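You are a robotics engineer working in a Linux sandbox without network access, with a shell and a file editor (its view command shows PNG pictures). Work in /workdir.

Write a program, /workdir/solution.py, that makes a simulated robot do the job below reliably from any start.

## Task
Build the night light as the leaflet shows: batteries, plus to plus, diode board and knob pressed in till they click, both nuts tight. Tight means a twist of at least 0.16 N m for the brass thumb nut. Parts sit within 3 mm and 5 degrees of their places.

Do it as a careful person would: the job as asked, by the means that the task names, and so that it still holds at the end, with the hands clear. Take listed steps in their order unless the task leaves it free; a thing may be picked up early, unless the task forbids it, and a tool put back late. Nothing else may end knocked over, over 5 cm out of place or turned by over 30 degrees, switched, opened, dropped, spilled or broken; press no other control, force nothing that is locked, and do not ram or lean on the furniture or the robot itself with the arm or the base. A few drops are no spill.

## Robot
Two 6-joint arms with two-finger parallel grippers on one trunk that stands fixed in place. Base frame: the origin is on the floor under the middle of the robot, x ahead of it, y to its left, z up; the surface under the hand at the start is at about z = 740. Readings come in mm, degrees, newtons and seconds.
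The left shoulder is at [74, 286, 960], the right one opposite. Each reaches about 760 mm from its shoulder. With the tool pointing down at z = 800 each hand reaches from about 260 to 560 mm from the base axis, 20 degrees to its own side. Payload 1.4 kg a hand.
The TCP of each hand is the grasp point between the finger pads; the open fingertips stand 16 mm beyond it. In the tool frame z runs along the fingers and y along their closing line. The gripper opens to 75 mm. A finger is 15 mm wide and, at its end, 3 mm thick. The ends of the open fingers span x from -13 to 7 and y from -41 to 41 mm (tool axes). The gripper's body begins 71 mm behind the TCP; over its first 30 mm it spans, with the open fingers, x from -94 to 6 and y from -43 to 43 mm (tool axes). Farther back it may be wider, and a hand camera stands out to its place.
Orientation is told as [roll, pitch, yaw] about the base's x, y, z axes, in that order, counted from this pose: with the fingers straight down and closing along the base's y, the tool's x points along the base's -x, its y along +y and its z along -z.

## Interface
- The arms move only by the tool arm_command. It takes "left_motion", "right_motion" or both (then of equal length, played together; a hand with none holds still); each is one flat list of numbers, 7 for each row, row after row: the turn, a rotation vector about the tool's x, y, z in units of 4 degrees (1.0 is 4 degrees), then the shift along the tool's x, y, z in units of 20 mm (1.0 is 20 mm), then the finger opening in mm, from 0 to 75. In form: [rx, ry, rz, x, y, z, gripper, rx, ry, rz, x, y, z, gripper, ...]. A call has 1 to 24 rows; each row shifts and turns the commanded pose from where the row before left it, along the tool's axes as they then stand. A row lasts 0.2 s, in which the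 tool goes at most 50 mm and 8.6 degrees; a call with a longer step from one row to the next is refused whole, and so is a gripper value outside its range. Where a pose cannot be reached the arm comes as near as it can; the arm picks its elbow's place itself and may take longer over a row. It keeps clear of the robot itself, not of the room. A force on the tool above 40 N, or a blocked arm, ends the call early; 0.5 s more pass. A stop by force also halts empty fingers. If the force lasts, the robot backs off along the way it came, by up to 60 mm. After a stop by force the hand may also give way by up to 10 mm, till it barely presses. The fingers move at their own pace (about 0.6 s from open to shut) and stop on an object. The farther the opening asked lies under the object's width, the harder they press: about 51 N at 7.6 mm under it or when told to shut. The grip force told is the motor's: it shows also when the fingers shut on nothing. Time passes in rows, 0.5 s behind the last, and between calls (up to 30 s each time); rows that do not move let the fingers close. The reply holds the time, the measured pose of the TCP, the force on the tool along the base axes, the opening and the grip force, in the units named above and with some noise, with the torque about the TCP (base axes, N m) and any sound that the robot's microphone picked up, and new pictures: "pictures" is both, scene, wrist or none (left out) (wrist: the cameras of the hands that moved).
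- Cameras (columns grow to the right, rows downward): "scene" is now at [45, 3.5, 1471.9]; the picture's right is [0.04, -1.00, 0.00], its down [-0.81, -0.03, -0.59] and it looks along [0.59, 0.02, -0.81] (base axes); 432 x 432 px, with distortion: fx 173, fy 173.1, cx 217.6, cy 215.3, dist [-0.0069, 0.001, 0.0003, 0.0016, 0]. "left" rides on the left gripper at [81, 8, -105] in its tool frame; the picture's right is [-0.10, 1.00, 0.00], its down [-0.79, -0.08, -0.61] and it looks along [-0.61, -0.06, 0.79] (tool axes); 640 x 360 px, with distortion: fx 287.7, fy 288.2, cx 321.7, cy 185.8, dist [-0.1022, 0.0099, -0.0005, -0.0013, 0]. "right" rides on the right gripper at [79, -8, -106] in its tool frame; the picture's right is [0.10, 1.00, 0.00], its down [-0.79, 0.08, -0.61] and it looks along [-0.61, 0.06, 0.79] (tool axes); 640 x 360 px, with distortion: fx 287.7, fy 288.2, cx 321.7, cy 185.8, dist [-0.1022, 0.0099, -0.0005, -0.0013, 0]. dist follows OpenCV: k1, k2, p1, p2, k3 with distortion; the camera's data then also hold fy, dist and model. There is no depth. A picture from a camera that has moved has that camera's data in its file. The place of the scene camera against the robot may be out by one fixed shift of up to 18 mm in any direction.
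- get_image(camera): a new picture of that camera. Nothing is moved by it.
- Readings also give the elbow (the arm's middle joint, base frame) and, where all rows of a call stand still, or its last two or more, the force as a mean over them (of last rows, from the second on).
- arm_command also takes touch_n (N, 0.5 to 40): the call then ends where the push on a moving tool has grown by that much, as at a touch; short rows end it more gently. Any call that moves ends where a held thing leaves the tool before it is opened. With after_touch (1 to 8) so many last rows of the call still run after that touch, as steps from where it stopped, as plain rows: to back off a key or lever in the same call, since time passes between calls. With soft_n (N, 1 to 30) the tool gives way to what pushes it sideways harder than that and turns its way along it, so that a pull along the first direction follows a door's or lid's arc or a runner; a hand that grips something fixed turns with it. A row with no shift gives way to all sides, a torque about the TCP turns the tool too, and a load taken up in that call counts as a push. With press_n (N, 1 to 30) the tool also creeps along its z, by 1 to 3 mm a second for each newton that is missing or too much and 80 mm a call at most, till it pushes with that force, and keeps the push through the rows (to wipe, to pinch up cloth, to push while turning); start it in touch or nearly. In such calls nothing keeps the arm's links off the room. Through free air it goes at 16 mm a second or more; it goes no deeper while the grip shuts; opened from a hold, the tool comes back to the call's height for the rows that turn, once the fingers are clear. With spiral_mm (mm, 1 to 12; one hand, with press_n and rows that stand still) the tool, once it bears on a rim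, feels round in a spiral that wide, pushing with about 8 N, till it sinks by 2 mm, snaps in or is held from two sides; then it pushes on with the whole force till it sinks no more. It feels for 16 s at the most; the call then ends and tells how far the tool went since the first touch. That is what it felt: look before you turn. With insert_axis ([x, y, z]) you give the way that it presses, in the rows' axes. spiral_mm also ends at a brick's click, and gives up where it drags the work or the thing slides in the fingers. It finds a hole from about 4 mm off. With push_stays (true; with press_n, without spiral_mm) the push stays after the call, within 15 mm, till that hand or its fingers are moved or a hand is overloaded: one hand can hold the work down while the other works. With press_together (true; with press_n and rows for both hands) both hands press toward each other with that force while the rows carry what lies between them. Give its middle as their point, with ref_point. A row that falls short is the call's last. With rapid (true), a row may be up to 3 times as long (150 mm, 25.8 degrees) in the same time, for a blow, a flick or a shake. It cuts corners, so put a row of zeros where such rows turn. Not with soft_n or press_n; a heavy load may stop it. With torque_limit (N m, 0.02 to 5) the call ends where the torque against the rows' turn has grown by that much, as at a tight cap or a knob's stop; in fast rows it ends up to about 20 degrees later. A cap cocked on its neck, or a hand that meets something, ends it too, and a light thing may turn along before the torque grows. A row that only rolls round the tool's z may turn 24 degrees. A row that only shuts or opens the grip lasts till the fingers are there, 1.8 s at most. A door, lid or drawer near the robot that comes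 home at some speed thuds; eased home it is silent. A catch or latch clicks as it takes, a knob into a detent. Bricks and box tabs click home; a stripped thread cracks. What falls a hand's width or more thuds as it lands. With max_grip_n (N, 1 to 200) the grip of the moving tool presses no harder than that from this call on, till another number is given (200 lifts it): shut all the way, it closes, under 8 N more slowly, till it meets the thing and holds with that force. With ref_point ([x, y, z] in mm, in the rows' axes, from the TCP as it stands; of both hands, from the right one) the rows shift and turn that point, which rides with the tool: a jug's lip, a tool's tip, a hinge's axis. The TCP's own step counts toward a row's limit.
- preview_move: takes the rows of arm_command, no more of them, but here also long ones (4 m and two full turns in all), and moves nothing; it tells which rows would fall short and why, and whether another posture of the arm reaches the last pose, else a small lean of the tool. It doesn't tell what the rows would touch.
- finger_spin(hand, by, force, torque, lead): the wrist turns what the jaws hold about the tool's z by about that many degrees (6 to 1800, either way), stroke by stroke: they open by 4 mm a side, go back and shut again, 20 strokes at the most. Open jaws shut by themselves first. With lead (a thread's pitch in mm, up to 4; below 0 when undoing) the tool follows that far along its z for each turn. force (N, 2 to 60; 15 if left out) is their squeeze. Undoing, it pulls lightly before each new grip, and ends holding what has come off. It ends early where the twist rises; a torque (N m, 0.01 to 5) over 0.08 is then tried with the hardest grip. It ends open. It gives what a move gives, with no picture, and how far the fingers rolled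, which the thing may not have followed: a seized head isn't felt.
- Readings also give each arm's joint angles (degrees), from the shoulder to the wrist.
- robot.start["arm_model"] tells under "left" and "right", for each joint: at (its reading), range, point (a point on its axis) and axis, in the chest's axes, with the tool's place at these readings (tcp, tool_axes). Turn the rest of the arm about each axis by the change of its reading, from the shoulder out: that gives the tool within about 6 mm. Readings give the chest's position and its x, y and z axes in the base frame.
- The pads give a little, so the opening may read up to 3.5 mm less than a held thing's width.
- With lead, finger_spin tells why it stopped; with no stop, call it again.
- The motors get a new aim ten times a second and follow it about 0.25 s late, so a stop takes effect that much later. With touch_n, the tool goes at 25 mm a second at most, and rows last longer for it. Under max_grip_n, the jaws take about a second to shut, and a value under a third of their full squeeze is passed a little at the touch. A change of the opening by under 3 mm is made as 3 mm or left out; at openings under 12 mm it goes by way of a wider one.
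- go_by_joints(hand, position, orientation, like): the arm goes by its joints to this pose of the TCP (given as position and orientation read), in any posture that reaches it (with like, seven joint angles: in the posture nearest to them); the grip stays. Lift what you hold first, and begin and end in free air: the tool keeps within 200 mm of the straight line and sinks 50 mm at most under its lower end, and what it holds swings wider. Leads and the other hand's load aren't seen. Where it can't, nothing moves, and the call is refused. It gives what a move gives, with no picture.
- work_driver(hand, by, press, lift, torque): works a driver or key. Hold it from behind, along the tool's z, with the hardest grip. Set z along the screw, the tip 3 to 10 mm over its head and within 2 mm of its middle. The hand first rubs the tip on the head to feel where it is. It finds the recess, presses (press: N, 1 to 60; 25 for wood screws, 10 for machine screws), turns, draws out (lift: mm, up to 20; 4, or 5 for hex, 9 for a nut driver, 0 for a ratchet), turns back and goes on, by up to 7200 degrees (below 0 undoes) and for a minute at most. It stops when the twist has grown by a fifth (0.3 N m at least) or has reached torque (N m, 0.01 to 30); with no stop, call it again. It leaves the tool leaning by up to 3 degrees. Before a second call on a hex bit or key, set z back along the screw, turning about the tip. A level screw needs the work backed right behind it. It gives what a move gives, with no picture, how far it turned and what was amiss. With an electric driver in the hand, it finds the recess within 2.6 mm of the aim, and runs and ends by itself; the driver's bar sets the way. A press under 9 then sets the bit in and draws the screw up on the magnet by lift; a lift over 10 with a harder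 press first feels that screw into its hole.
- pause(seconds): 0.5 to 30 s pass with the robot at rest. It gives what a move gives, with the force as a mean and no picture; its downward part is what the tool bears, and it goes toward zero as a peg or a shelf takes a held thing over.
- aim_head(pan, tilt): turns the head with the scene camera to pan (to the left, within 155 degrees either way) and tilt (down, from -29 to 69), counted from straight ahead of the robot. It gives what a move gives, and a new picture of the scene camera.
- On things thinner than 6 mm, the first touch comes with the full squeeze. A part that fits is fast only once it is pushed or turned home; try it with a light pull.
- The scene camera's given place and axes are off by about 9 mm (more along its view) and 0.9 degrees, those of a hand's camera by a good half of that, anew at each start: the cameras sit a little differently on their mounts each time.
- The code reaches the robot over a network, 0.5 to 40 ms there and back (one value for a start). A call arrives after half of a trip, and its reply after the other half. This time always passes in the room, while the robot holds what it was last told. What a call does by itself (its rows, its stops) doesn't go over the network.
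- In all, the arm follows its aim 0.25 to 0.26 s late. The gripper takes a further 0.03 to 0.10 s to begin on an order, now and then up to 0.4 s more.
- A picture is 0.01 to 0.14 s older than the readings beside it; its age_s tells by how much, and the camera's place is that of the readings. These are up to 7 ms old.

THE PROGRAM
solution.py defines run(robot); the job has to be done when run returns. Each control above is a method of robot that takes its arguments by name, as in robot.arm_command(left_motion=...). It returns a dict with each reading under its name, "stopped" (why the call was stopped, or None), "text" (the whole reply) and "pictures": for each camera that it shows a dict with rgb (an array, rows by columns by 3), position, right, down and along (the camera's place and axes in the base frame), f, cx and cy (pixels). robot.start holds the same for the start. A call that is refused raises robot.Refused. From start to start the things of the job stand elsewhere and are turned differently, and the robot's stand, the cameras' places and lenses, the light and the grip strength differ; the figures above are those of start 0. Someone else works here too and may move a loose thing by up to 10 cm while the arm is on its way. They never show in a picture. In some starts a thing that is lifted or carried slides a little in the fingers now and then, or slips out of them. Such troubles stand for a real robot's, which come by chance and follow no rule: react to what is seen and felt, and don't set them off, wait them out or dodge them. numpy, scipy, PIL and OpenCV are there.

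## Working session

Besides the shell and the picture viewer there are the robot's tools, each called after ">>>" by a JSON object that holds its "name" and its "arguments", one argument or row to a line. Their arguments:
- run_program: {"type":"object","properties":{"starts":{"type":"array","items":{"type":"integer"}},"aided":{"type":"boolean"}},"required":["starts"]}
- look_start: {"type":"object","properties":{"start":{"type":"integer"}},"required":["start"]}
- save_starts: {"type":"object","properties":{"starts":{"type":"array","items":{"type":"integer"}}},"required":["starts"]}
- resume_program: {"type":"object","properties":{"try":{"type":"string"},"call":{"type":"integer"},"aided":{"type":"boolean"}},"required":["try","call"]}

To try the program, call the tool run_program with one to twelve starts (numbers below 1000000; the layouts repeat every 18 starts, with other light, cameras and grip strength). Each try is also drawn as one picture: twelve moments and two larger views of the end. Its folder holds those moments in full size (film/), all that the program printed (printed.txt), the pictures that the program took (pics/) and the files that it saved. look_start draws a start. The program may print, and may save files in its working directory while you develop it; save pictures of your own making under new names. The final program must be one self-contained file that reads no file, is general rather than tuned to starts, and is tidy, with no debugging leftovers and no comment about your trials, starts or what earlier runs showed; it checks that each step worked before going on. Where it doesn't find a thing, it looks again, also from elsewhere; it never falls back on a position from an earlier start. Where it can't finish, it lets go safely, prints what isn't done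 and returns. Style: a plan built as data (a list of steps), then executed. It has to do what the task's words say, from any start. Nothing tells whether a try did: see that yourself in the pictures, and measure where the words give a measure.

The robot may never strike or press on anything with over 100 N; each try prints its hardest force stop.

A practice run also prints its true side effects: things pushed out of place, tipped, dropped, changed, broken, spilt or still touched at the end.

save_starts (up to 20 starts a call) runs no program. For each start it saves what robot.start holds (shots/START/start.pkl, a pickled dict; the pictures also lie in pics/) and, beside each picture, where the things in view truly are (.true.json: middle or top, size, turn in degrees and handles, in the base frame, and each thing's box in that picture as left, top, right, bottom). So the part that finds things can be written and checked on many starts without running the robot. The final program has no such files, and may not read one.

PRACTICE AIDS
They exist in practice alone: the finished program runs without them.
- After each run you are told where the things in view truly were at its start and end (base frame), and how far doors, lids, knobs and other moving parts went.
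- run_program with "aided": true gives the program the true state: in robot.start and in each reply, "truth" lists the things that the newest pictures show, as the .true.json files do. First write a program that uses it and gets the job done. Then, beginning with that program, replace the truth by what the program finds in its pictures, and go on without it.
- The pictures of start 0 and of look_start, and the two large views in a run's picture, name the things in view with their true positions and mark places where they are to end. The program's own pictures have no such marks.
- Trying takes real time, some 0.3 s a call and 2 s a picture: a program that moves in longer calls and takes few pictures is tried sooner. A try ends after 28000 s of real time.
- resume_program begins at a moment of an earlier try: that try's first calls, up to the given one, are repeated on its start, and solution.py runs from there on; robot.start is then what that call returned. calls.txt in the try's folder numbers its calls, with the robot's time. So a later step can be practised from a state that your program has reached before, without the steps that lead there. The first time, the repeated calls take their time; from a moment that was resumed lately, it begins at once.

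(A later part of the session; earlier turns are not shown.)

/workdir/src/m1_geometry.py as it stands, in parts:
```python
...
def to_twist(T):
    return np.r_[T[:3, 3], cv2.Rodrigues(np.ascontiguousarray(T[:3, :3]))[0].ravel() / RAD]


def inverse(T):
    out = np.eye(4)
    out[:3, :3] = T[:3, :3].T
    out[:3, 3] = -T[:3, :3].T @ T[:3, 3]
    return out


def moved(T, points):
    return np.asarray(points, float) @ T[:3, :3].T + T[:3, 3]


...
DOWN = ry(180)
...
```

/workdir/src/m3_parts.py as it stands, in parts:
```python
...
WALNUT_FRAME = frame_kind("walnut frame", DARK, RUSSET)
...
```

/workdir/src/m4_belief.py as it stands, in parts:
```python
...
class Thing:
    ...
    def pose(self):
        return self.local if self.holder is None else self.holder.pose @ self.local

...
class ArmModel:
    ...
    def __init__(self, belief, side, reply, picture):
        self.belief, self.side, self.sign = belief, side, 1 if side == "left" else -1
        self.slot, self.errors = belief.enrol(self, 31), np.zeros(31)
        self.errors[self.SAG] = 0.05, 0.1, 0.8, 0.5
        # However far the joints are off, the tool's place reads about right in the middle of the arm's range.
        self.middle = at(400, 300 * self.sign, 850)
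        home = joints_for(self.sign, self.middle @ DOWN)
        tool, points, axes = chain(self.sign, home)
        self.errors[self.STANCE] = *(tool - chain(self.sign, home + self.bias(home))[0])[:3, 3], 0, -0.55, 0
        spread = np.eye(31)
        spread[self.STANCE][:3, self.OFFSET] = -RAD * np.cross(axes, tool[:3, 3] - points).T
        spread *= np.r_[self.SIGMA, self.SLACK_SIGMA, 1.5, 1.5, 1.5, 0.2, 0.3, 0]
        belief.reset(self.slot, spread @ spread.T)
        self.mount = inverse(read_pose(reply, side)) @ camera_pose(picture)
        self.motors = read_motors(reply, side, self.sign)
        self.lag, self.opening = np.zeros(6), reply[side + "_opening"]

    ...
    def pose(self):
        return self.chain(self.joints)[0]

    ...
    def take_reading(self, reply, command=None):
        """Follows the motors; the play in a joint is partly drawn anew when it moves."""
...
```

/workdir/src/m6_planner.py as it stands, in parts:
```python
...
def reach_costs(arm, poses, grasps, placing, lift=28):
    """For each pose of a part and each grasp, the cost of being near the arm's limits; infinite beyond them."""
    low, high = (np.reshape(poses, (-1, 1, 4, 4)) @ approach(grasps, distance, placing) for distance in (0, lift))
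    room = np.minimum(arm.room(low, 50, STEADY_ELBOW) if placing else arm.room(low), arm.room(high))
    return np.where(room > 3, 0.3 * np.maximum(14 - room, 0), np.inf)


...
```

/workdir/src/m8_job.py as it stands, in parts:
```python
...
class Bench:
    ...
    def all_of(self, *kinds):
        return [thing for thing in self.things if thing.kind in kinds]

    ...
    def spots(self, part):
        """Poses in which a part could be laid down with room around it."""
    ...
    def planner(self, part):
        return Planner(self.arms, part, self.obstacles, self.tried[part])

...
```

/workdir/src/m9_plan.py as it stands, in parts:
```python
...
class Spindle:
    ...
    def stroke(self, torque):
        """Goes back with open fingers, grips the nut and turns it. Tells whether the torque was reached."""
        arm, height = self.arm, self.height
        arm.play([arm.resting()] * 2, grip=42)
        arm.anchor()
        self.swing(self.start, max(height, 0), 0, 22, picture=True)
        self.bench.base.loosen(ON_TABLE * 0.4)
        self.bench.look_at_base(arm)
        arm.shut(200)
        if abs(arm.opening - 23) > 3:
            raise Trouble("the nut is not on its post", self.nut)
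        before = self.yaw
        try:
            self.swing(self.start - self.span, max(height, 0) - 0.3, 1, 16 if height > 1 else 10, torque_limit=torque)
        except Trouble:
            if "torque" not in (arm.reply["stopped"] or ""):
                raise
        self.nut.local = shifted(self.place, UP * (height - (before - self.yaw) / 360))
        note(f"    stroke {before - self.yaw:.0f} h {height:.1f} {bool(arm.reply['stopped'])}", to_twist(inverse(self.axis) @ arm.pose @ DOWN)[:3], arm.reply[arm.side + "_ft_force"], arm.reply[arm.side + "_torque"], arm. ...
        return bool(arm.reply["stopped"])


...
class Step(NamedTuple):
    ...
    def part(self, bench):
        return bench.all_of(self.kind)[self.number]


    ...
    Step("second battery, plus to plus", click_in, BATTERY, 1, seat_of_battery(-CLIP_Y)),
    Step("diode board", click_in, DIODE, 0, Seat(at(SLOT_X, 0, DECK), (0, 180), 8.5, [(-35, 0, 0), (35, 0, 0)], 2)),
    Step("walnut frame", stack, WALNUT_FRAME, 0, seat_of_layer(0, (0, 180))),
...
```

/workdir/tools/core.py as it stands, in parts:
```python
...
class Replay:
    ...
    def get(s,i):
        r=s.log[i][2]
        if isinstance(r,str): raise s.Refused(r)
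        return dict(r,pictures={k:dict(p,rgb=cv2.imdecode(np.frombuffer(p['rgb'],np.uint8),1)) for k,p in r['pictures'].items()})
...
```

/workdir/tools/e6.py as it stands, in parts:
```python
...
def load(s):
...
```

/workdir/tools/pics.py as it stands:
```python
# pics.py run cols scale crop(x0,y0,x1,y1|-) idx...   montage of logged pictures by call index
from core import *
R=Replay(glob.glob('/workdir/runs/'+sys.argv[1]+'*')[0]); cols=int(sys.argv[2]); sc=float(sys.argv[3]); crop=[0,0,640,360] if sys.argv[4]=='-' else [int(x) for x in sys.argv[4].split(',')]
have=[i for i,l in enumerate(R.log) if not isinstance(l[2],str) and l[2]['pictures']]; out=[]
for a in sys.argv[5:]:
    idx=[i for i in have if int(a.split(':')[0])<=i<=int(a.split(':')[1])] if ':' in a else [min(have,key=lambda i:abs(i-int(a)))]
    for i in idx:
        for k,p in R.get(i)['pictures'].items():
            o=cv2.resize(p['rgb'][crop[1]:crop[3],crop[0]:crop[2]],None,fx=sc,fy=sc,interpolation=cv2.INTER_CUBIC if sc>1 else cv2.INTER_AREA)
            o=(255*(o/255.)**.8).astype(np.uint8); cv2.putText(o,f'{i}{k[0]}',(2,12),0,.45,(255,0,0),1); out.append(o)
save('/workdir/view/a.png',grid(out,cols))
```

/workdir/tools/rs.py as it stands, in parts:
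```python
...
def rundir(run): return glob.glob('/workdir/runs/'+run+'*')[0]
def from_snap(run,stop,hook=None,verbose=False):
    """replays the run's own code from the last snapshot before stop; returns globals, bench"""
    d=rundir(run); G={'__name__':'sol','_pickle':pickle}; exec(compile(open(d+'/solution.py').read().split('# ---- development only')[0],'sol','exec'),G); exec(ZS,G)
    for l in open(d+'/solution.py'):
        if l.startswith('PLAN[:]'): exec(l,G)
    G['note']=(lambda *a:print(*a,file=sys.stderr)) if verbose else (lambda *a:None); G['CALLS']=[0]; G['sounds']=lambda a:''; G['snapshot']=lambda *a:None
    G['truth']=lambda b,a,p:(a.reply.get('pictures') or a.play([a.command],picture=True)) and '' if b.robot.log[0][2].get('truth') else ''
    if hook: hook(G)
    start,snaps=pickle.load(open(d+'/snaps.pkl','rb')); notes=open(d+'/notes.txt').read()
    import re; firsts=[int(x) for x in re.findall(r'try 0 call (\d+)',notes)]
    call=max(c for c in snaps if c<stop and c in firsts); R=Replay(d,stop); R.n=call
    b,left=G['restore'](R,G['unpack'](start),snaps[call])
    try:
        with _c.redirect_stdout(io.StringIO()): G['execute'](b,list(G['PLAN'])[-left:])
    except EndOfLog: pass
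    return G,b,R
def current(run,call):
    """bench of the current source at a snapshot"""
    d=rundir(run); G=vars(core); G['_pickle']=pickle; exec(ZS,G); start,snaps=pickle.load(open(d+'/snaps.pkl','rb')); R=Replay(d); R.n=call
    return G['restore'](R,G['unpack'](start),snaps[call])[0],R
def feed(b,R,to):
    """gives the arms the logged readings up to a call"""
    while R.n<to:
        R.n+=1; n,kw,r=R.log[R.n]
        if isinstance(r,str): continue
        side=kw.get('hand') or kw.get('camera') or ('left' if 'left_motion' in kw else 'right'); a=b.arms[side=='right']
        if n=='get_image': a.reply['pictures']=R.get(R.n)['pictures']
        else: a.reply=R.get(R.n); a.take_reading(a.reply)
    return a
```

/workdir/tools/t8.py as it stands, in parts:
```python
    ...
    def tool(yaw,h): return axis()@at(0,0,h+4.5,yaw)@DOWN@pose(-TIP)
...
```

```bash
cd /workdir/tools; cat > s1.py <<'E'
# s1.py run... : true in-hand place of what is held, picture by picture (first pictures of each hold)
from rs import *
import re
for run in sys.argv[1:]:
    d=rundir(run); print('##',run)
    _,snaps=pickle.load(open(d+'/snaps.pkl','rb')); calls=sorted(snaps); b,R=current(run,calls[-1]); R.n=0; cur=None
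    for i in range(1,len(R.log)):
        n,kw,r=R.log[i]
        if isinstance(r,str) or n=='get_image': continue
        side=kw.get('hand') or ('left' if 'left_motion' in kw else 'right'); a=b.arms[side=='right']
        a.take_reading(r)
        held=r[side+'_grip_force']>25 and r[side+'_opening']>1.5
        if not held:
            if cur and len(cur['p'])>1:
                P=np.array(cur['p'][:3]); print(cur['i'],cur['name'][:14].ljust(14),'first',P[0].round(1),'then',*[(p-P[0]).round(1) for p in P[1:]],'  <<<' if abs(P[1]-P[0]).max()>2.6 else '')
            cur=None; continue
        if r.get('truth'):
            c=[t for t in r['truth'] if 'centre' in t and 'board' not in t['name'].replace('diode board','')]
            if cur: c=[t for t in c if t['name']==cur['name']]
            if not c: continue
            t=min(c,key=lambda t:np.linalg.norm(np.array(t['centre'])-a.pose[:3,3]))
            cur=cur or dict(i=i,name=t['name'],p=[]); cur['p'].append(moved(inverse(a.pose),t['centre']))
E
python3 s1.py 032_start107 032_start40 032_start43 032_start31 032_start36 032_start45 032_start48 032_start38 2>&1 | cut -c1-140
```

```text
## 032_start107
47 night light ba first [ 0.7  0.5 -0.9] then [-0. -0. -0.] [-1.5  1.   1.4] 
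65 blue battery   first [ 5.7  0.6 12. ] then [ 0.1 -0.   0. ] [0.2 0.3 0. ] 
80 blue battery   first [13.   1.3 12.4] then [ 0.1 -0.  -0. ] [ 0.3  0.5 -0.6] 
109 blue battery   first [-1.8  0.7 19.5] then [ 0.1 -0.   0.1] [-0.8 -1.1 -1.2] 
127 blue battery   first [13.5  1.4 10.1] then [-0.  -0.1  0. ] [-0.3  0.1  0.3] 
159 diode board    first [ 0.4  0.9 16. ] then [ 0.1 -0.3 -0.2] [ 0.1 -0.3 -0.5] 
193 walnut frame   first [-54.5  -0.3  14.9] then [0. 0. 0.] [-0.  -0.2 -0.5] 
225 white acrylic  first [-52.6   1.8  13.4] then [-0.  -0.1  0.1] [ 0.3 -0.3 -0.2] 
278 slotted top pl first [-84.4  -1.2  12.3] then [0.  0.1 0.1] [ 0.8  0.  -0.5] 
315 brass thumb nu first [ 4.2  0.3 14. ] then [-0.   0.1 -0. ] [-0.8  0.3 -0.3] 
340 brass thumb nu first [-3.6 -2.  10.3] then [0. 0. 0.] [ 2.   2.3 -0.3] 
346 brass thumb nu first [-1.9 -2.  10.2] then [-0. -0.  0.] [1.  2.7 1. ] 
352 brass thumb nu first [-3.  -2.7 11.5] then [-0.  0.  0.] [1. 3. 0.] 
358 brass thumb nu first [-5.7 -2.4  9.3] then [ 0.1 -0.  -0. ] [2.3 2.7 0.9] 
364 brass thumb nu first [-6.1 -2.1  9.4] then [ 0. -0.  0.] [1.6 3.  0. ] 
370 brass thumb nu first [-6.3 -2.6  8.6] then [0. 0. 0.] [1.3 3.  1. ] 
376 brass thumb nu first [-5.8 -1.6  7.5] then [0. 0. 0.] [0.4 2.3 1. ] 
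382 brass thumb nu first [-6.9 -1.7 10. ] then [0. 0. 0.] [0.9 2.1 1. ] 
388 brass thumb nu first [-4.8 -1.7  8.5] then [0. 0. 0.] [-0.1  2.7  0.5] 
394 brass thumb nu first [-9.6 -1.8  9.2] then [-0.  0.  0.] [1.1 2.2 1.2] 
400 brass thumb nu first [-5.6 -2.6  9.6] then [0. 0. 0.] [-0.6  0.5  0.1] 
406 brass thumb nu first [-8.6 -1.3  9.6] then [0. 0. 0.] [0.2 1.1 0.3] 
418 brass thumb nu first [ 2.6 -0.5 14.3] then [0. 0. 0.] [-0.7  1.5 -1. ] 
441 brass thumb nu first [-5.  -1.9  7.9] then [-0.  0.  0.] [ 2.8  2.1 -0. ] 
447 brass thumb nu first [-2.9 -2.   7.6] then [0. 0. 0.] [2.3 1.9 1.1] 
453 brass thumb nu first [-5.8 -1.3  8.4] then [-0.1 -0.1  0. ] [ 2.3  1.2 -0.1] 
459 brass thumb nu first [-4.4 -1.2  7.8] then [0. 0. 0.] [2.1 1.1 1.2] 
465 brass thumb nu first [-4.9 -1.8  8.4] then [-0.  -0.1 -0. ] [3.5 1.9 0.1] 
471 brass thumb nu first [-5.2 -0.8  8.4] then [0. 0. 0.] [1.4 1.1 1. ] 
477 brass thumb nu first [-5.6 -1.3  8.1] then [ 0.1 -0.1 -0. ] [1.7 1.3 0.1] 
483 brass thumb nu first [-4.1 -1.5  8.1] then [0. 0. 0.] [1.8 1.3 1.2] 
489 brass thumb nu first [-4.6 -1.7  8.6] then [0. 0. 0.] [ 1.9  1.6 -0.1] 
495 brass thumb nu first [-4.2 -1.4  8.5] then [-0. -0.  0.] [0.7 1.8 1.4] 
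501 brass thumb nu first [-4.  -1.6  9.7] then [ 0. -0.  0.] [ 1.  -0.  -0.2] 
507 brass thumb nu first [-3.4 -1.4  9.4] then [0. 0. 0.] [-0.8  1.6  0.4] 
518 brass thumb nu first [ 0.  -0.2 15.8] then [0. 0. 0.] [-0.2 -0.  -0.2] 
524 brass thumb nu first [ 1.3 -1.   9.3] then [-0.  0.  0.] [-0.4  0.6  0.7] 
535 brass thumb nu first [ 1.9  0.5 14.5] then [0. 0. 0.] [-0.8 -0.2 -0.7] 
541 brass thumb nu first [ 2.  -0.7  9.2] then [0. 0. 0.] [-1.2  0.8  0.6] 
591 brass thumb nu first [ 2.8 -0.  12.4] then [0. 0. 0.] [-1.   0.1 -0.3] 
597 brass thumb nu first [ 2.6 -0.8  9.5] then [0. 0. 0.] [-1.2  0.8  0.5] 
612 dimmer knob    first [ 1.   0.2 11.3] then [0. 0. 0.] [ 0.2 -0.6  1. ] 
647 orange acrylic first [ 0.8  0.1 26.1] then [0. 0. 0.] [-0.4  0.1 -1.6] 
1061 green acrylic  first [ 1.4 -1.3 33.5] then [ 0.  -0.   0.1] [-0.3  0.7 -0.2] 
1092 blue acrylic p first [ 0.8 -0.5 41.7] then [-0.1 -0.   0. ] [ 0.3  0.4 -0.8] 
## 032_start40
45 night light ba first [ 2.3  0.8 -0.3] then [0. 0. 0.] [-0.6 -0.3 -0.8] 
62 blue battery   first [-0.3 -0.  12.7] then [0. 0. 0.] 
81 blue battery   first [ 1.7  0.6 13.8] then [0.  0.  0.1] 
100 blue battery   first [ 2.4 -0.1 12.4] then [ 0.1 -0.1 -0. ] [-1.3  0.9 -0.3] 
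117 blue battery   first [15.   0.5 10.7] then [0. 0. 0.] [-0.1 -0.2 -1.3] 
152 blue battery   first [-11.8   1.   16.4] then [-0.1 -0.   0. ] [-0.3 -0.6  0.7] 
209 diode board    first [ 0.9  0.6 16.9] then [0. 0. 0.] [-0.  -0.3  0.6] 
268 walnut frame   first [-53.1   0.2  13. ] then [0. 0. 0.] [-0.8  0.  -1.3] 
299 white acrylic  first [-11.7 103.2  18.3] then [0. 0. 0.] [0.2 0.4 0.5] 
324 white acrylic  first [-53.6  -0.5  16.3] then [0. 0. 0.] [-0.4 -0.1 -1.1] 
355 slotted top pl first [-83.8   0.4  14.1] then [0. 0. 0.] [ 0.4 -0.9 -0.3] 
419 brass thumb nu first [ 2.3  1.  14.8] then [0. 0. 0.] [-1.6 -0.1  0.2] 
438 brass thumb nu first [-0.6 -0.7 14.3] then [ 0.   0.1 -0. ] [ 1.1  1.  -0.7] 
465 brass thumb nu first [-0.   0.4 17.3] then [ 0. -0. -0.] [ 1.6 -0.7 -0.5] 
471 brass thumb nu first [ 1.7  0.8 16.5] then [ 0. -0. -0.] [ 0.6 -1.7  0.5] 
477 brass thumb nu first [-0.5  0.  16.6] then [0. 0. 0.] [1.8 0.4 0.3] 
483 brass thumb nu first [ 1.5  0.5 17.1] then [0. 0. 0.] [ 0.4 -0.8 -0.7] 
489 brass thumb nu first [ 0.3  0.6 15.9] then [-0.  0. -0.] [ 0.4 -0.8  0.7] 
495 brass thumb nu first [ 0.7  0.1 16.6] then [0. 0. 0.] [ 0.2 -0.2 -0.3] 
501 brass thumb nu first [ 2.   0.1 16. ] then [ 0. -0. -0.] [ 0.2 -0.3  0.4] 
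507 brass thumb nu first [ 0.2  0.2 16.7] then [0. 0. 0.] [ 0.4 -0.4  0.3] 
513 brass thumb nu first [ 0.7  0.2 16.9] then [0. 0. 0.] [ 1.  -1.9 -0.4] 
519 brass thumb nu first [ 0.6  0.7 16.7] then [0. 0. 0.] [ 0.3  0.6 -0.3] 
525 brass thumb nu first [ 0.8  0.7 16.2] then [0. 0. 0.] [-0.3  0.4 -0.2] 
536 brass thumb nu first [ 1.6  0.4 13. ] then [ 0.  0. -0.] [-1.1  1.   0.4] 
559 brass thumb nu first [-0.5 -0.9 15.7] then [0. 0. 0.] [0.1 1.4 0.2] 
565 brass thumb nu first [-1.8 -1.2 13.8] then [-0.   0.1  0. ] [2.1 0.4 0.9] 
571 brass thumb nu first [-2.  -0.7 16.8] then [-0.  0.  0.] [ 1.8  0.4 -0.7] 
577 brass thumb nu first [-1.5 -0.6 15.3] then [ 0.1 -0.   0. ] [0.3 0.6 0.9] 
583 brass thumb nu first [-1.7 -1.1 14.5] then [0. 0. 0.] [1.3 1.5 1.1] 
589 brass thumb nu first [-1.6 -1.1 16. ] then [-0.  -0.1  0. ] [ 1.4  1.7 -0.3] 
595 brass thumb nu first [-0.8 -0.7 15.1] then [ 0.1  0.1 -0. ] [0.7 0.3 0.8] 
601 brass thumb nu first [-2.9 -0.6 16.5] then [-0.  -0.1  0. ] [1.9 0.8 0.1] 
607 brass thumb nu first [-2.4 -0.7 15.6] then [0. 0. 0.] [2.2 0.3 0.7] 
613 brass thumb nu first [-1.9 -1.2 14.3] then [-0. -0.  0.] [ 4.   0.8 -0.4] 
619 brass thumb nu first [-2.1 -0.8 14.6] then [ 0.1 -0.   0. ] [1.4 1.7 0.2] 
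641 dimmer knob    first [ 1.1 -0.1 11.9] then [0.  0.1 0.1] [0.5 0.2 0.4] 
705 orange acrylic first [ 3.5 -1.5 28.2] then [0. 0. 0.] [1.  0.7 0.1] 
857 green acrylic  first [ 4.7 -2.6 35.5] then [ 0.  -0.1  0. ] [0.1 0.2 1.4] 
1052 blue acrylic p first [-1.2 -4.  49. ] then [-0.4 -0.9  0.6] [1.1 0.7 5.8] 
## 032_start43
45 night light ba first [ 0.8  0.4 -0.4] then [0. 0. 0.] [-0.6 -0.7  1.3] 
64 blue battery   first [-9.7 -1.4 19.5] then [0.1 0.1 0.1] [ 0.7  0.3 -0.8] 
94 blue battery   first [13.1  0.1 11.1] then [0.1 0.1 0.1] [-0.3  0.2 -0.5] 
114 blue battery   first [-13.   -0.7  16.5] then [-0.1  0.1  0. ] [ 1.1  0.1 -0.9] 
147 diode board    first [ 2.4 -1.1 19.1] then [0. 0. 0.] [ 0.3 -0.2 -0.4] 
220 walnut frame   first [-55.4  -1.   13.7] then [0.  0.1 0. ] [-0.2 -0.4 -1.1] 
254 white acrylic  first [   0.8 -105.6   16.4] then [-0.   0.1  0. ] [-0.4  0.8 -0.4] 
269 white acrylic  first [-53.5  -1.5  15.8] then [ 0.1 -0.   0. ] [-0.3 -1.  -1.3] 
307 slotted top pl first [-82.9  -0.2  15.1] then [0. 0. 0.] 
324 slotted top pl first [-68.5  -1.8   0.3] then [0.1 0.1 0.1] [0.6 0.1 0.4] 
353 night light ba first [0.1 0.1 0.9] then [0.1 0.  0. ] [-1.4  0.4  0.6] 
368 brass thumb nu first [ 1.8  0.2 11. ] then [-0.2  0.1  0.1] [-0.7  0.8  0.6] 
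455 brass thumb nu first [ 1.  -0.7 13.9] then [ 0.1 -0.1  0.1] [-0.5  0.9 -0.3] 
480 brass thumb nu first [-0.7 -0.6 17.6] then [ 0. -0. -0.] [-0.7  0.5 -0.1] 
486 brass thumb nu first [-0.9  0.3 17.7] then [0. 0. 0.] [0.1 0.4 0.3] 
492 brass thumb nu first [-0.6 -0.5 16.6] then [0. 0. 0.] [-0.4  0.6  1. ] 
498 brass thumb nu first [-2.9 -0.1 16.9] then [0. 0. 0.] [ 0.4 -0.2  1. ] 
504 brass thumb nu first [-1.5 -0.  17.3] then [ 0. -0.  0.] [-0.5 -0.2  0.9] 
510 brass thumb nu first [-0.6  0.2 17.7] then [0. 0. 0.] [-0.7 -0.5 -0.3] 
516 brass thumb nu first [-0.  -0.3 15.7] then [0. 0. 0.] [-1.2  0.7  1. ] 
522 brass thumb nu first [-2.3  0.2 18.1] then [-0.  -0.1 -0. ] [ 0.3 -0.6 -0.6] 
528 brass thumb nu first [-0.6 -0.2 16.6] then [0. 0. 0.] [-0.1  0.3  0.9] 
534 brass thumb nu first [-1.8 -0.7 16.6] then [0. 0. 0.] [ 2.6  0.3 -0.1] 
540 brass thumb nu first [-1.4 -0.4 16.6] then [0. 0. 0.] [0.2 0.9 0. ] 
551 brass thumb nu first [ 4.1  0.1 14. ] then [0.  0.  0.1] [-0.4 -0.2 -0.9] 
567 brass thumb nu first [ 0.7  0.3 13.7] then [0. 0. 0.] [-0.5 -0.5 -0.6] 
592 brass thumb nu first [-0.8 -0.  18.5] then [0. 0. 0.] [-1.2 -0.4 -0.6] 
598 brass thumb nu first [-0.5  0.2 18.2] then [0. 0. 0.] [-0.6 -0.6  0.5] 
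604 brass thumb nu first [-0.9 -0.3 18.4] then [0. 0. 0.] [ 0.1  0.7 -0.4] 
610 brass thumb nu first [-1.1 -0.3 17.2] then [-0. -0.  0.] [-0.4 -0.3  0.9] 
616 brass thumb nu first [ 0.3 -0.5 18.2] then [0. 0. 0.] [-0.9  0.7  0.7] 
622 brass thumb nu first [-1.4 -0.2 17.6] then [0. 0. 0.] [ 0.7 -0.4  0.1] 
628 brass thumb nu first [-0.5 -0.1 17.6] then [0. 0. 0.] [-0.2  0.3  0.4] 
634 brass thumb nu first [-1.6 -0.  18.2] then [0. 0. 0.] [-0.3  1.  -0.9] 
640 brass thumb nu first [ 2.2 -0.2 17.2] then [ 0. -0. -0.] [-2.4  0.9  0.1] 
646 brass thumb nu first [ 3.8  0.3 17.9] then [-0. -0. -0.] [ 0.9 -2.7 -1. ] 
652 brass thumb nu first [ 4.8  0.5 16.4] then [0. 0. 0.] [-0.4 -0.3  0. ] 
663 dimmer knob    first [ 3.   0.2 11.5] then [-0.   0.1  0.1] [-0.5 -0.7  0.5] 
694 orange acrylic first [10.1  1.7 26.5] then [0. 0. 0.] [-0.5 -0.7  0.1] 
763 green acrylic  first [ 5.7  0.7 37.3] then [0.1 0.1 0.1] [ 0.   0.1 -0.4] 
901 blue acrylic p first [17.6  0.3 41.7] then [-0.  -0.1  0.1] [-0.7 -0.5 -0.3] 
## 032_start31
43 blue battery   first [14.3  1.2 11.8] then [0. 0. 0.] [ 0.9 -0.3 -0.7] 
70 blue battery   first [12.1 -0.  12.1] then [ 0.1 -0.1 -0. ] [-0.8  0.1 -0.1] 
95 diode board    first [-1.3  1.  15.3] then [0.  0.  0.1] [ 0.3 -0.5  0.7] 
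132 walnut frame   first [-51.7  -0.2  13.9] then [0. 0. 0.] [-0.   0.5  0.2] 
164 slotted top pl first [ 91.9 -23.4   1.3] then [ 0.1 -0.1 -0.1] [-2.6  0.4 21.1] 
179 white acrylic  first [-54.5   0.6  14.4] then [0. 0. 0.] [-0.3 -1.1 -0.3] 
216 slotted top pl first [-86.9   0.1  10.9] then [0. 0. 0.] [ 0.5 -0.7  0.4] 
255 brass thumb nu first [ 1.   0.7 12.4] then [0. 0. 0.] 
273 brass thumb nu first [ 1.8 -0.2 12.5] then [-0.  -0.1 -0. ] [-0.7 -0.1  0.1] 
303 brass thumb nu first [-5.2 -1.6 16.7] then [ 0.1 -0.1  0. ] [3.  1.4 0.5] 
309 brass thumb nu first [-4.9 -1.9 14.4] then [0. 0. 0.] [1.5 1.3 1.6] 
315 brass thumb nu first [-4.5 -2.3 15.2] then [0. 0. 0.] [0.4 1.4 0.6] 
321 brass thumb nu first [-2.7 -2.  14.5] then [0.7 0.7 0. ] [1.1 1.8 1.4] 
327 brass thumb nu first [-4.7 -1.6 16.1] then [0. 0. 0.] [1.2 0.7 0.7] 
333 brass thumb nu first [-3.2 -1.2 14.7] then [ 0.1 -0.1  0. ] [1.2 0.9 1.8] 
339 brass thumb nu first [-3.3 -1.  15.4] then [0. 0. 0.] [1.7 0.5 0.8] 
345 brass thumb nu first [-5.6 -1.8 15.2] then [ 0.1 -0.1  0. ] [3.  1.2 1.7] 
351 brass thumb nu first [-4.2 -1.9 15.3] then [0. 0. 0.] [2.3 1.8 0.9] 
357 brass thumb nu first [-4.6 -1.7 15.2] then [0. 0. 0.] [2.1 0.9 1.3] 
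363 brass thumb nu first [-4.  -1.7 15.8] then [-0.7  0.7 -0. ] [ 3.3  1.1 -0.5] 
369 brass thumb nu first [-2.5 -2.3 14. ] then [0. 0. 0.] [0.9 2.5 0.3] 
384 green acrylic  first [ 32.4  -4.5 -42.6] then [0.4 0.3 0.4] [-2.1  0.4 21.1] 
404 brass thumb nu first [-1.1  0.9 12.1] then [0. 0. 0.] [0.6 0.  0. ] 
428 brass thumb nu first [-1.8  0.9 17. ] then [ 0. -0.  0.] [ 0.9 -1.1 -0.8] 
434 brass thumb nu first [-2.8 -0.4 15.9] then [-0.  -0.1 -0. ] [2.1 0.3 0.2] 
440 brass thumb nu first [-2.8 -0.2 16.9] then [0. 0. 0.] [ 1.9  0.2 -1. ] 
446 brass thumb nu first [-2.5 -1.  14.9] then [0.3 0.1 0. ] [1.7 1.4 0.5] 
452 brass thumb nu first [-3.   0.4 16. ] then [-0.  0.  0.] [ 1.6 -0.4  0.2] 
458 brass thumb nu first [-3.  -0.6 17.4] then [0. 0. 0.] [ 1.3  0.5 -0.9] 
464 brass thumb nu first [-1.4 -0.5 15.6] then [-0.  0. -0.] [1.2 0.8 0.4] 
470 brass thumb nu first [-1.6 -0.9 16.3] then [-0.   0.   0.1] [ 1.1 -0.1 -0.6] 
476 brass thumb nu first [-1.5  0.2 16.1] then [-0.  0. -0.] [ 1.8 -0.4 -0. ] 
482 brass thumb nu first [-2.1  0.  17.1] then [0. 0. 0.] [ 2.  -0.  -1.4] 
488 brass thumb nu first [-2.1 -0.6 14.6] then [0. 0. 0.] [-0.8  1.3  0.1] 
499 dimmer knob    first [-1.4 -0.2 13.3] then [0. 0. 0.] [1.7 1.  0.5] 
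535 orange acrylic first [ 0.4  0.3 22.7] then [0.  0.1 0. ] [-0.1  0.7  1. ] 
590 green acrylic  first [ 2.1  0.  31.3] then [-0.1  0.1 -0. ] [-0.1 -0.   0.1] 
654 blue acrylic p first [ 1.  -1.2 43.4] then [-0.  -0.9  0. ] [ 0.6 -0.4  0.2] 
## 032_start36
43 blue battery   first [-10.5   2.4  14.8] then [0. 0. 0.] [ 0.2 -0.9 -0.7] 
79 night light ba first [-0.6  1.3 -1.4] then [0. 0. 0.] [1.  0.4 5. ] 
96 blue battery   first [16.5 -2.   9.5] then [0. 0. 0.] [-0.   0.7 -1.2] 
120 diode board    first [ 4.3 -1.6 14.3] then [0. 0. 0.] [-0.7  1.5 -0.9] 
157 walnut frame   first [-55.3   1.3  13.8] then [0. 0. 0.] [-0.5  0.6  0.4] 
213 white acrylic  first [   6.7 -105.4   16.8] then [-0.8 -0.4  0.2] [0.1 0.3 1.2] 
228 white acrylic  first [-54.8  -1.   15.3] then [-0.1 -0.  -0. ] [ 0.2 -1.1  0.5] 
262 night light ba first [15.8 -2.2 -1.2] then [0. 0. 0.] [-0.2  0.7  0.6] 
279 slotted top pl first [-84.2   1.4  13.8] then [0. 0. 0.] [1.  0.6 1.6] 
314 brass thumb nu first [ 2.   2.1 12.3] then [0.1 0.  0. ] [-0.7 -0.5 -1.3] 
449 brass thumb nu first [-1.5 -1.8 15.3] then [0. 0. 0.] [ 0.5  1.7 -1.2] 
455 brass thumb nu first [-3.6 -2.1 16.1] then [-0.2 -0.1 -0.1] [ 1.3  1.9 -0.4] 
461 brass thumb nu first [-3.  -2.1 16.9] then [-0.   0.   0.1] [ 1.   2.2 -1.5] 
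467 brass thumb nu first [-2.1 -1.8 16.5] then [-0. -0.  0.] [ 0.7  1.9 -0.4] 
473 brass thumb nu first [-3.3 -2.5 18. ] then [0. 0. 0.] [ 1.3  2.2 -0.9] 
479 brass thumb nu first [-3.7 -1.7 17.1] then [0. 0. 0.] [ 2.1  0.8 -1.4] 
485 brass thumb nu first [-4.2 -1.3 15.7] then [-0.1 -0.1 -0. ] [ 2.6  0.5 -0.5] 
491 brass thumb nu first [-3.9 -2.4 16.6] then [0. 0. 0.] [ 1.1  1.9 -1.7] 
497 brass thumb nu first [-3.3 -1.  16.8] then [0. 0. 0.] [ 1.3  0.3 -0.5] 
503 brass thumb nu first [-2.1 -1.5 16.9] then [-0.  0. -0.] [ 1.9 -0.2 -0.5] 
509 brass thumb nu first [-2.4 -1.8 15.7] then [0.2 0.1 0. ] [0.3 1.  0.4] 
521 night light ba first [ 0.7  1.3 -1. ] then [-0.  0.  0.] [-0.7 -1.1  4.3] 
541 green acrylic  first [ 31.4 -23.3 -57.9] then [0. 0. 0.] [-3.7  0.2 20.1] 
558 brass thumb nu first [ 0.6  5.1 13.3] then [ 0.   0.1 -0. ] [0.3 3.4 2.6] 
577 brass thumb nu first [ 3.2 -1.1 14.5] then [0. 0. 0.] [-1.7  2.8  0. ] 
583 brass thumb nu first [ 4.2 -0.8 15.5] then [-0. -0.  0.] [-2.8  2.5  0.3] 
589 brass thumb nu first [ 1.5 -2.1 14. ] then [-0.   0.   0.1] [-1.6  2.6  1.3] 
595 brass thumb nu first [ 1.5 -1.4 15.3] then [0. 0. 0.] [-1.1  2.1 -0.1] 
601 brass thumb nu first [ 2.1 -0.8 14.3] then [0. 0. 0.] [-0.8  1.6  0.6] 
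607 brass thumb nu first [ 1.5 -0.3 14.5] then [0. 0. 0.] [-1.5  0.9 -0.2] 
613 brass thumb nu first [ 3.1 -0.6 14.4] then [ 0.  -0.  -0.1] [-1.5  1.8  0.6] 
619 brass thumb nu first [ 1.7 -1.2 14.1] then [ 0.1 -0.   0. ] [-1.7  2.7  1. ] 
625 brass thumb nu first [ 2.7 -1.2 16.4] then [-0.  -0.1  0. ] [-2.1  1.6 -0.4] 
631 brass thumb nu first [ 2.8 -0.  15. ] then [ 0.1 -0.1  0. ] [ 0.8 -0.2 -0.5] 
637 brass thumb nu first [ 2.3 -1.8 13.9] then [0. 0. 0.] [-1.1  1.5  0. ] 
648 dimmer knob    first [ 3.9 -0.9  9.3] then [-0.4  0.8  0. ] [ 0.2  0.4 -0.5] 
676 night light ba first [ 1.1 -1.1 -1. ] then [0. 0. 0.] [-0.9  0.4  5.1] 
694 orange acrylic first [-0.2  0.  23.7] then [ 0.  -0.  -0.9] [ 0.7 -0.7 -1.1] 
755 green acrylic  first [ 1.8  1.6 33. ] then [0. 0. 0.] [ 0.2 -1.2  0.1] 
804 blue acrylic p first [-12.   -2.   42.3] then [-0.   0.1 -0. ] [-0.6  0.1 -0.1] 
1579 blue acrylic p first [-20.4  -0.1  41.9] then [ 1.1 -0.1 -0.7] [ 0.9 -0.4 -0.9] 
2456 blue acrylic p first [-18.5  -0.2  42.6] then [ 0.2 -0.2 -0.9] [-1.  -0.9 -1.2] 
## 032_start45
43 blue battery   first [-9.4 -0.5 17.3] then [ 0.  -0.1 -0. ] [-0.3 -0.  -0.8] 
78 blue battery   first [ 1.9  0.6 12.6] then [0. 0. 0.] [-0.2 -1.1 -1.2] 
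95 blue battery   first [13.9 -0.8 12.5] then [-0.1 -0.1  0. ] [ 0.5  0.1 -0.2] 
132 diode board    first [ 2.   0.1 15.3] then [0. 0. 0.] [-1.  -0.5 -0.4] 
170 walnut frame   first [-55.5  -0.6  15. ] then [0. 0. 0.] [ 0.1  1.1 -0.9] 
221 white acrylic  first [ -0.7 102.4  16.9] then [ 0.1  0.  -0. ] [0.3 1.6 0.7] 
238 white acrylic  first [-52.9   1.   13.6] then [ 0. -0. -0.] [-0.2 -0.7 -0.6] 
272 slotted top pl first [-84.6  -0.   13.5] then [0. 0. 0.] [ 0.1 -0.1 -0.9] 
344 brass thumb nu first [ 2.2  0.7 13.2] then [0. 0. 0.] [-0.6 -0.5 -0.8] 
371 brass thumb nu first [-0.8  0.5 14.2] then [0. 0. 0.] [ 0.  -0.6 -0.1] 
377 brass thumb nu first [-0.8  0.5 13.3] then [0. 0. 0.] [-1.  -1.1  0.3] 
383 brass thumb nu first [-1.8  0.2 14.2] then [0. 0. 0.] [-1.2 -0.7 -0. ] 
389 brass thumb nu first [-1.3  0.4 12.1] then [0.1 0.1 0. ] [-1.2 -1.6  1.2] 
395 brass thumb nu first [-0.9  0.6 12.5] then [-0.   0.   0.1] [-1.2 -1.7  0.9] 
401 brass thumb nu first [-1.8  0.3 12.3] then [0. 0. 0.] [-0.6 -0.7  0.1] 
407 brass thumb nu first [-1.8 -0.1 13.1] then [0. 0. 0.] [-1.2  0.1  0.9] 
413 brass thumb nu first [-0.8 -0.  12.6] then [-0.  0.  0.] [-1.2 -0.2  0.3] 
419 brass thumb nu first [-0.6  0.7 12.6] then [0. 0. 0.] [-2.  -1.4  1.2] 
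425 brass thumb nu first [-1.7  0.6 13.6] then [0. 0. 0.] [ 5.5 -0.9  0.2] 
431 brass thumb nu first [ 0.1  0.9 12.7] then [ 0.  0. -0.] [0.1 0.9 0. ] 
445 brass thumb nu first [-0.4  1.  13.4] then [-0.  -0.1 -0.1] [-0.8  0.1  0.8] 
463 brass thumb nu first [-1.9 -0.2 14.3] then [0. 0. 0.] [ 0.2 -0.6 -0.6] 
487 brass thumb nu first [ 3.5  0.2 16.5] then [-0.  0.  0.] [-2.9  0.3 -0.6] 
493 brass thumb nu first [ 3.3  0.7 16.3] then [ 0.1 -0.1 -0.1] [-1.7 -0.2  0.1] 
499 brass thumb nu first [ 4.5  0.2 16.4] then [ 0.2 -0.  -0. ] [-2.4  0.2 -0.3] 
505 brass thumb nu first [ 3.8  0.2 16.6] then [ 0. -0.  0.] [-2.1 -0.2  0.5] 
511 brass thumb nu first [ 3.6 -0.2 17.6] then [ 0. -0. -0.] [-2.3  0.1  0.5] 
517 brass thumb nu first [ 4.3  0.8 18.5] then [ 0.  -0.  -0.1] [-2.  -0.5 -0.9] 
523 brass thumb nu first [ 5.1  0.5 16.9] then [0. 0. 0.] [-2.1  0.   0.2] 
529 brass thumb nu first [ 3.   0.1 17.5] then [ 0.  -0.  -0.1] [-2.   0.1 -0.4] 
535 brass thumb nu first [ 4.   0.6 16.9] then [-0.  -0.1 -0. ] [-1.7  0.  -0.2] 
541 brass thumb nu first [ 3.7  0.9 17.2] then [ 0. -0.  0.] [-2.3 -2.6 -0.6] 
547 brass thumb nu first [ 4.6  0.2 16.2] then [0. 0. 0.] [-0.9  0.2  0. ] 
558 dimmer knob    first [ 0.8 -0.8  9.9] then [ 0.1 -0.1  0.1] [-0.2  0.4 -1.3] 
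591 orange acrylic first [ 0.9  1.4 25.9] then [ 0.   0.1 -0.9] [ 0.4 -0.5 -1.3] 
631 green acrylic  first [ 0.3  1.1 32.3] then [-0.   0.1  0.1] [-0.1  1.3  0.7] 
692 blue acrylic p first [ 0.1  1.5 43.6] then [-0.   0.1 -0. ] [-0.5 -0.4 -0.5] 
## 032_start48
45 night light ba first [ 1.9  0.6 -1. ] then [0. 0. 0.] [-0.8  0.1  0.2] 
60 blue battery   first [-11.4   0.5  15.3] then [ 0.1 -0.1  0.1] [ 0.5 -0.9 -0.9] 
89 blue battery   first [15.2 -1.   9.6] then [ 0.  -0.   0.1] [-0.6  0.6 -0.3] 
122 diode board    first [ 2.1 -1.4 16. ] then [0.  0.  0.1] [-0.8  0.8 -0.5] 
141 diode board    first [ 2.  -0.1 16.6] then [0. 0. 0.] [-0.  -0.2 -0.3] 
## 032_start38
45 night light ba first [ 2.   0.1 -0.3] then [0. 0. 0.] [-0.5  0.2  1.4] 
62 blue battery   first [13.3 -1.4 14.9] then [0. 0. 0.] [-1.2  1.1 -1.4] 
78 blue battery   first [14.2 -1.6 12.2] then [ 0.  0. -0.] [-0.2 -0.2 -0.8] 
101 blue battery   first [-2.2 -0.3 11.6] then [0.  0.1 0. ] [-1.  -0.8 -1.3] 
121 blue battery   first [13.1  0.  13.6] then [ 0.  -0.1 -0. ] [-0.4  1.2 -0.8] 
152 diode board    first [ 2.7 -0.9 18.3] then [0. 0. 0.] [ 0.3  0.3 -1.7] 
```

```bash
cd /workdir
for s in 36 43; do awk '/== first nut try/{p=1} /stroke/{if(p) exit} p' runs/032_start$s/notes.txt | grep -E "^==|nut: |base: |landed|TROUBLE|in hand|turned|pull|hover|station [0-9]" | cut -c1-170 | head -42; done
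```

```text
== first nut try 0 call 307 t 538
  station 209 [397.    31.37 743.07  -0.    -0.01 -90.24] [43.97 43.97]
  nut: right cost 0.5 final True gap 8.0 tool [ 1.45  0.39 20.3   0.   -0.   15.  ] goal [396.57 -72.62 787.63  -0.    -0.01 -90.24]
    in hand [-0.08  0.19  0.49  0.06  0.3  -0.  ] 22.6 [-0.2, -0.3, -2.5]
    hover [-1.76  1.74 12.91] 5.463261920754803 [  40.   37.   93.   51.   89. -106.] [ 0.01 -0.16 -0.59  0.21 -0.14  0.15]
    landed [0. 0.] [-1.06 -1.94  1.24] -6.211100753582741 TRUE [104.  -1.  58.] yaw 40.0 tilt 0 base [398.0, 32.0, 769.0] -90.0
    hover [-1.05  1.21 12.16] 4.71204447098296 [  40.   36.   94.   51.   90. -105.] [ 0.01 -0.34 -0.31 -0.08  0.12  0.15]
    landed [0. 0.] [ 1.88 -2.21  3.11] -4.338526990878222 TRUE [111.  -1.  60.] yaw 39.0 tilt 2 base [398.0, 32.0, 769.0] -90.0
    hover [-0.39  1.71 12.74] 5.294542089014385 [  40.   35.   96.   49.   90. -105.] [ 0.01 -0.38 -0.12 -0.19  0.12 -0.06]
    landed [0.8 0. ] [ 2.63 -1.96  3.15] -4.302325845340533 TRUE [111.  -1.  60.] yaw 40.0 tilt 2 base [398.0, 32.0, 769.0] -90.0
    hover [-2.27  1.11 11.24] 3.7873845118564304 [  40.   34.   97.   48.   90. -106.] [ 0.01 -0.38 -0.16 -0.09  0.12 -0.06]
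    landed [-0.8  0. ] [-0.15 -1.9   3.38] -4.06762334493726 TRUE [109.  -1.  60.] yaw 40.0 tilt 2 base [398.0, 32.0, 769.0] -90.0
    hover [-1.05  1.83  9.97] 2.5174384070662654 [  40.   35.   96.   48.   90. -106.] [ 0.01 -0.38 -0.12 -0.2   0.21 -0.06]
    landed [0.  0.7] [ 0.34 -0.49  3.6 ] -3.84792043822722 TRUE [109.   0.  60.] yaw 40.0 tilt 2 base [398.0, 32.0, 769.0] -90.0
    turned [11.44 -1.5   4.  ] 220.0 TRUE [115.  -3.  56.] yaw 178.0 tilt 3 base [398.0, 32.0, 769.0] -90.0
    pull 7.0862580160426205
    hover [-1.42  1.53 12.97] 5.518450289805855 [  41.   35.   95.   50.   90. -105.] [ 0.01 -0.29 -0.32  0.18  0.24 -0.01]
    landed [ 0.  -0.7] [ 1.55 -2.91  3.02] -4.433819793831617 TRUE [106.  -2.  60.] yaw 38.0 tilt 1 base [398.0, 32.0, 769.0] -90.0
    hover [-0.1   2.33 13.74] 6.290403093124837 [  41.   35.   95.   49.   91. -105.] [ 0.01 -0.29 -0.14  0.06  0.26 -0.01]
    landed [1.6 0. ] [ 2.43 -1.29  4.16] -3.287022983713655 TRUE [107.   0.  61.] yaw 38.0 tilt 2 base [398.0, 32.0, 769.0] -90.0
    hover [-2.3   1.23 10.46] 3.0055862748961317 [  40.   35.   95.   49.   90. -105.] [ 0.01 -0.45 -0.08  0.    0.26 -0.01]
    landed [-1.6  0. ] [-0.74 -1.12  4.1 ] -3.3499756246816332 TRUE [104.   0.  61.] yaw 38.0 tilt 2 base [398.0, 32.0, 769.0] -90.0
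    turned [0.51 1.35 3.51] 220.0 TRUE [104.  -1.  57.] yaw 178.0 tilt 0 base [398.0, 31.0, 770.0] -90.0
    pull 0.5516435524127701
== first nut try 0 call 346 t 598
  station 205 [368.15 150.   743.     0.     0.   -90.  ] [56.98 53.19]
  base: left cost 37.9 final False gap 8.0 tool [ -1.5    0.    25.05   0.    -0.   180.  ] goal [418.15 175.   743.     0.     0.   -90.  ]
    in hand [-1.07 -0.2   1.8  -0.04 -0.37 -0.06] 57.7 [0.4, -0.4, -11.7]
TROUBLE call 362: no arm can take the base to its place
== first nut try 1 call 362 t 623
  station 205 [418.87 175.85 743.01  -0.01   0.   -90.1 ] [47.24 47.24]
  nut: left cost 3.7 final True gap 8.0 tool [ 0.75  1.3  20.3   0.   -0.   60.  ] goal [418.7   71.85 787.56  -0.01   0.   -90.1 ]
    in hand [-3.23 -0.13  4.05 -0.25 -0.36  0.  ] 22.3 [-0.2, 0.6, -1.6]
    hover [ 1.53  2.65 14.27] 6.821664303540274 [ 26.  38.  90.  53.  87. 105.] [ 0.22 -0.7  -0.27 -0.05  0.04  0.17]
    landed [0. 0.] [-0.65 -1.37  3.79] -3.6597896969235535 TRUE [107.  -2.  61.] yaw 60.0 tilt 1 base [418.0, 177.0, 769.0] -90.0
    turned [ 0.5  -3.73  3.44] 220.0 TRUE [102.  -1.  60.] yaw -160.0 tilt 1 base [418.0, 177.0, 769.0] -90.0
    pull 10.159988174620139
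    hover [ 0.77  1.67 12.99] 5.54182760545018 [ 26.  38.  89.  53.  88. 104.] [ 0.22 -0.8  -0.06 -0.01  0.04  0.17]
    landed [0. 0.] [-0.66 -0.99  5.23] -2.2203040640811196 TRUE [107.  -2.  62.] yaw 59.0 tilt 1 base [418.0, 177.0, 769.0] -90.0
    turned [-4.76 -9.03  2.96] 220.0 TRUE [97. -6. 60.] yaw -159.0 tilt 2 base [418.0, 177.0, 769.0] -90.0
    pull 13.157098083953997
    hover [ 1.96  2.31 13.78] 6.328271525940522 [ 26.  38.  90.  52.  88. 104.] [ 0.04 -0.6  -0.32  0.16 -0.1   0.17]
    landed [0.8 0. ] [ 0.07 -1.04  3.93] -3.51688449068115 TRUE [108.  -2.  61.] yaw 60.0 tilt 0 base [418.0, 177.0, 769.0] -90.0
    turned [ 0.62 -5.97  3.64] 220.0 TRUE [103.  -3.  60.] yaw -160.0 tilt 1 base [418.0, 177.0, 769.0] -90.0
    pull 12.818445293095806
TROUBLE call 439: the nut does not find its way into its place
== first nut try 2 call 439 t 725
  station 99 [418.65 176.08 743.26  -0.02   0.   -90.18] [45.42 45.42]
  nut: left cost 0.5 final True gap 8.0 tool [  -0.39   -1.45   20.3    -0.     -0.   -105.  ] goal [418.33  72.08 787.83  -0.01   0.01 -30.18]
    in hand [-1.49 -0.06  2.    0.05  0.16  0.  ] 22.3 [0.2, -0.9, -1.9]
    hover [ 0.87  1.8  12.47] 5.024423609624137 [ 26.  39.  89.  53.  88. 105.] [ 0.   -0.49 -0.11 -0.12 -0.1   0.24]
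    landed [0. 0.] [-1.56 -0.58  5.8 ] -1.650145440750066 TRUE [104.  -1.  59.] yaw -134.0 tilt 1 base [418.0, 177.0, 769.0] -90.0
    turned [ 0.56 -1.18  4.25] 220.0 TRUE [104.   0.  57.] yaw 8.0 tilt 0 base [417.0, 177.0, 770.0] -90.0
    pull 0.4544321004973426
```

```bash
cd /workdir; grep -E "found (walnut|frame board)" runs/032_start38/notes.txt | cut -c1-150; cd tools; cat > u1.py <<'E'
from rs import *
b,R=current('032_start38',185)
for t in b.things: print(t.name,t.known,to_twist(t.pose))
print(b.table)
p=b.all_of(WALNUT_FRAME)[0]; pl=b.planner(p)
for ai,a in enumerate(b.arms):
    r=reach_costs(a,p.pose,pl.grasps,False)[0]; print(a.side,'reachable',np.isfinite(r).sum(),'taking',np.isfinite(pl.taking[ai]).sum())
    for g in np.argsort(pl.taking[ai])[:6]: print('  ',to_twist(pl.grasps[g].tool@DOWN),pl.grasps[g].exact,pl.taking[ai,g],r[g])
s=b.spots(p); print(len(s))
E
python3 u1.py; python3 pics.py 032_start38 2 1 - 2 4 6 188; 
```

```text
  found frame board True [325.12 399.49 740.01  -0.01   0.03  91.32] [1081.  274.]
  found walnut frame True [212.86 493.85 749.58 -11.7   -9.67  96.29] [1402.  226.]
  found frame board True [326.11 399.07 740.    -0.    -0.01  91.54] [1041.  259.]
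  found walnut frame True [213.28 493.22 749.34   9.61 -11.34 -82.65] [1298.  236.]
  found frame board True [326.24 399.37 740.    -0.     0.    91.53] [1037.  256.]
  found walnut frame True [213.09 493.49 749.31   9.53 -11.24 -82.65] [1328.  196.]
base True [350.34  51.98 743.7    0.02   0.03 120.24]
pane board True [ 353.25 -245.19  739.93   -0.01   -0.04  -89.8 ]
frame board True [325.71 399.52 740.     0.01  -0.04  91.5 ]
top plate True [326.03 399.51 756.12   0.18   0.03 -88.52]
walnut frame True [212.93 493.62 749.66 -11.46  -9.84  96.47]
white frame True [433.64 442.9  753.95   3.3    2.   -71.68]
orange pane True [ 373.11 -179.25  745.69    0.11   -0.54  -89.89]
green pane True [ 448.61 -307.11  745.96   -0.21    0.17  -89.9 ]
blue pane True [ 448.15 -178.83  745.99   -0.1    -0.17  -90.15]
diode board True [330.13  86.73 758.31   0.2    0.12 -59.76]
battery True [371.61  -7.51 769.05  -0.19   0.15 120.11]
battery True [391.22   3.99 769.04   0.04   0.02 119.99]
nut True [ 513.94 -279.04  739.94   -0.03   -0.08   -0.12]
nut True [ 331.41 -281.81  745.77   -0.96   -0.92   -0.06]
knob True [ 219.84 -151.61  743.99    0.41  -28.05   -0.16]
(array([ 177.  , -380.36]), array([524.87, 613.34]))
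left reachable 14 taking 11
   [-104.5   -23.63   16.99   31.3    31.3   -85.99] False 10.31111111111111 0.0
   [-104.5   -11.63   16.99   31.3    31.3   -85.99] False 10.6411391830804 1.5300280719692891
   [-104.5    -9.45   18.07   23.51   23.51  -87.75] False 10.699985436642919 3.199985436642919
   [-104.5   -21.45   18.07   23.51   23.51  -87.75] False 11.499836550147284 2.7998365501472846
   [104.5  -11.63  16.99  31.3   31.3  -85.99] False 11.596901415967922 2.485790304856812
   [104.5  -23.63  16.99  31.3   31.3  -85.99] False 12.409113317787229 2.0980022066761195
right reachable 0 taking 0
   [ 1.5  0.  18.3  0.   0.   0. ] False inf inf
   [ -1.35   0.    19.25   0.   -10.     0.  ] False inf inf
   [ 4.31  0.   18.73  0.   10.    0.  ] False inf inf
   [ -4.17   0.    19.68   0.   -20.     0.  ] True inf inf
   [ 6.98  0.   18.65  0.   20.    0.  ] False inf inf
   [ -6.85   0.    19.57   0.   -30.     0.  ] True inf inf
10
```

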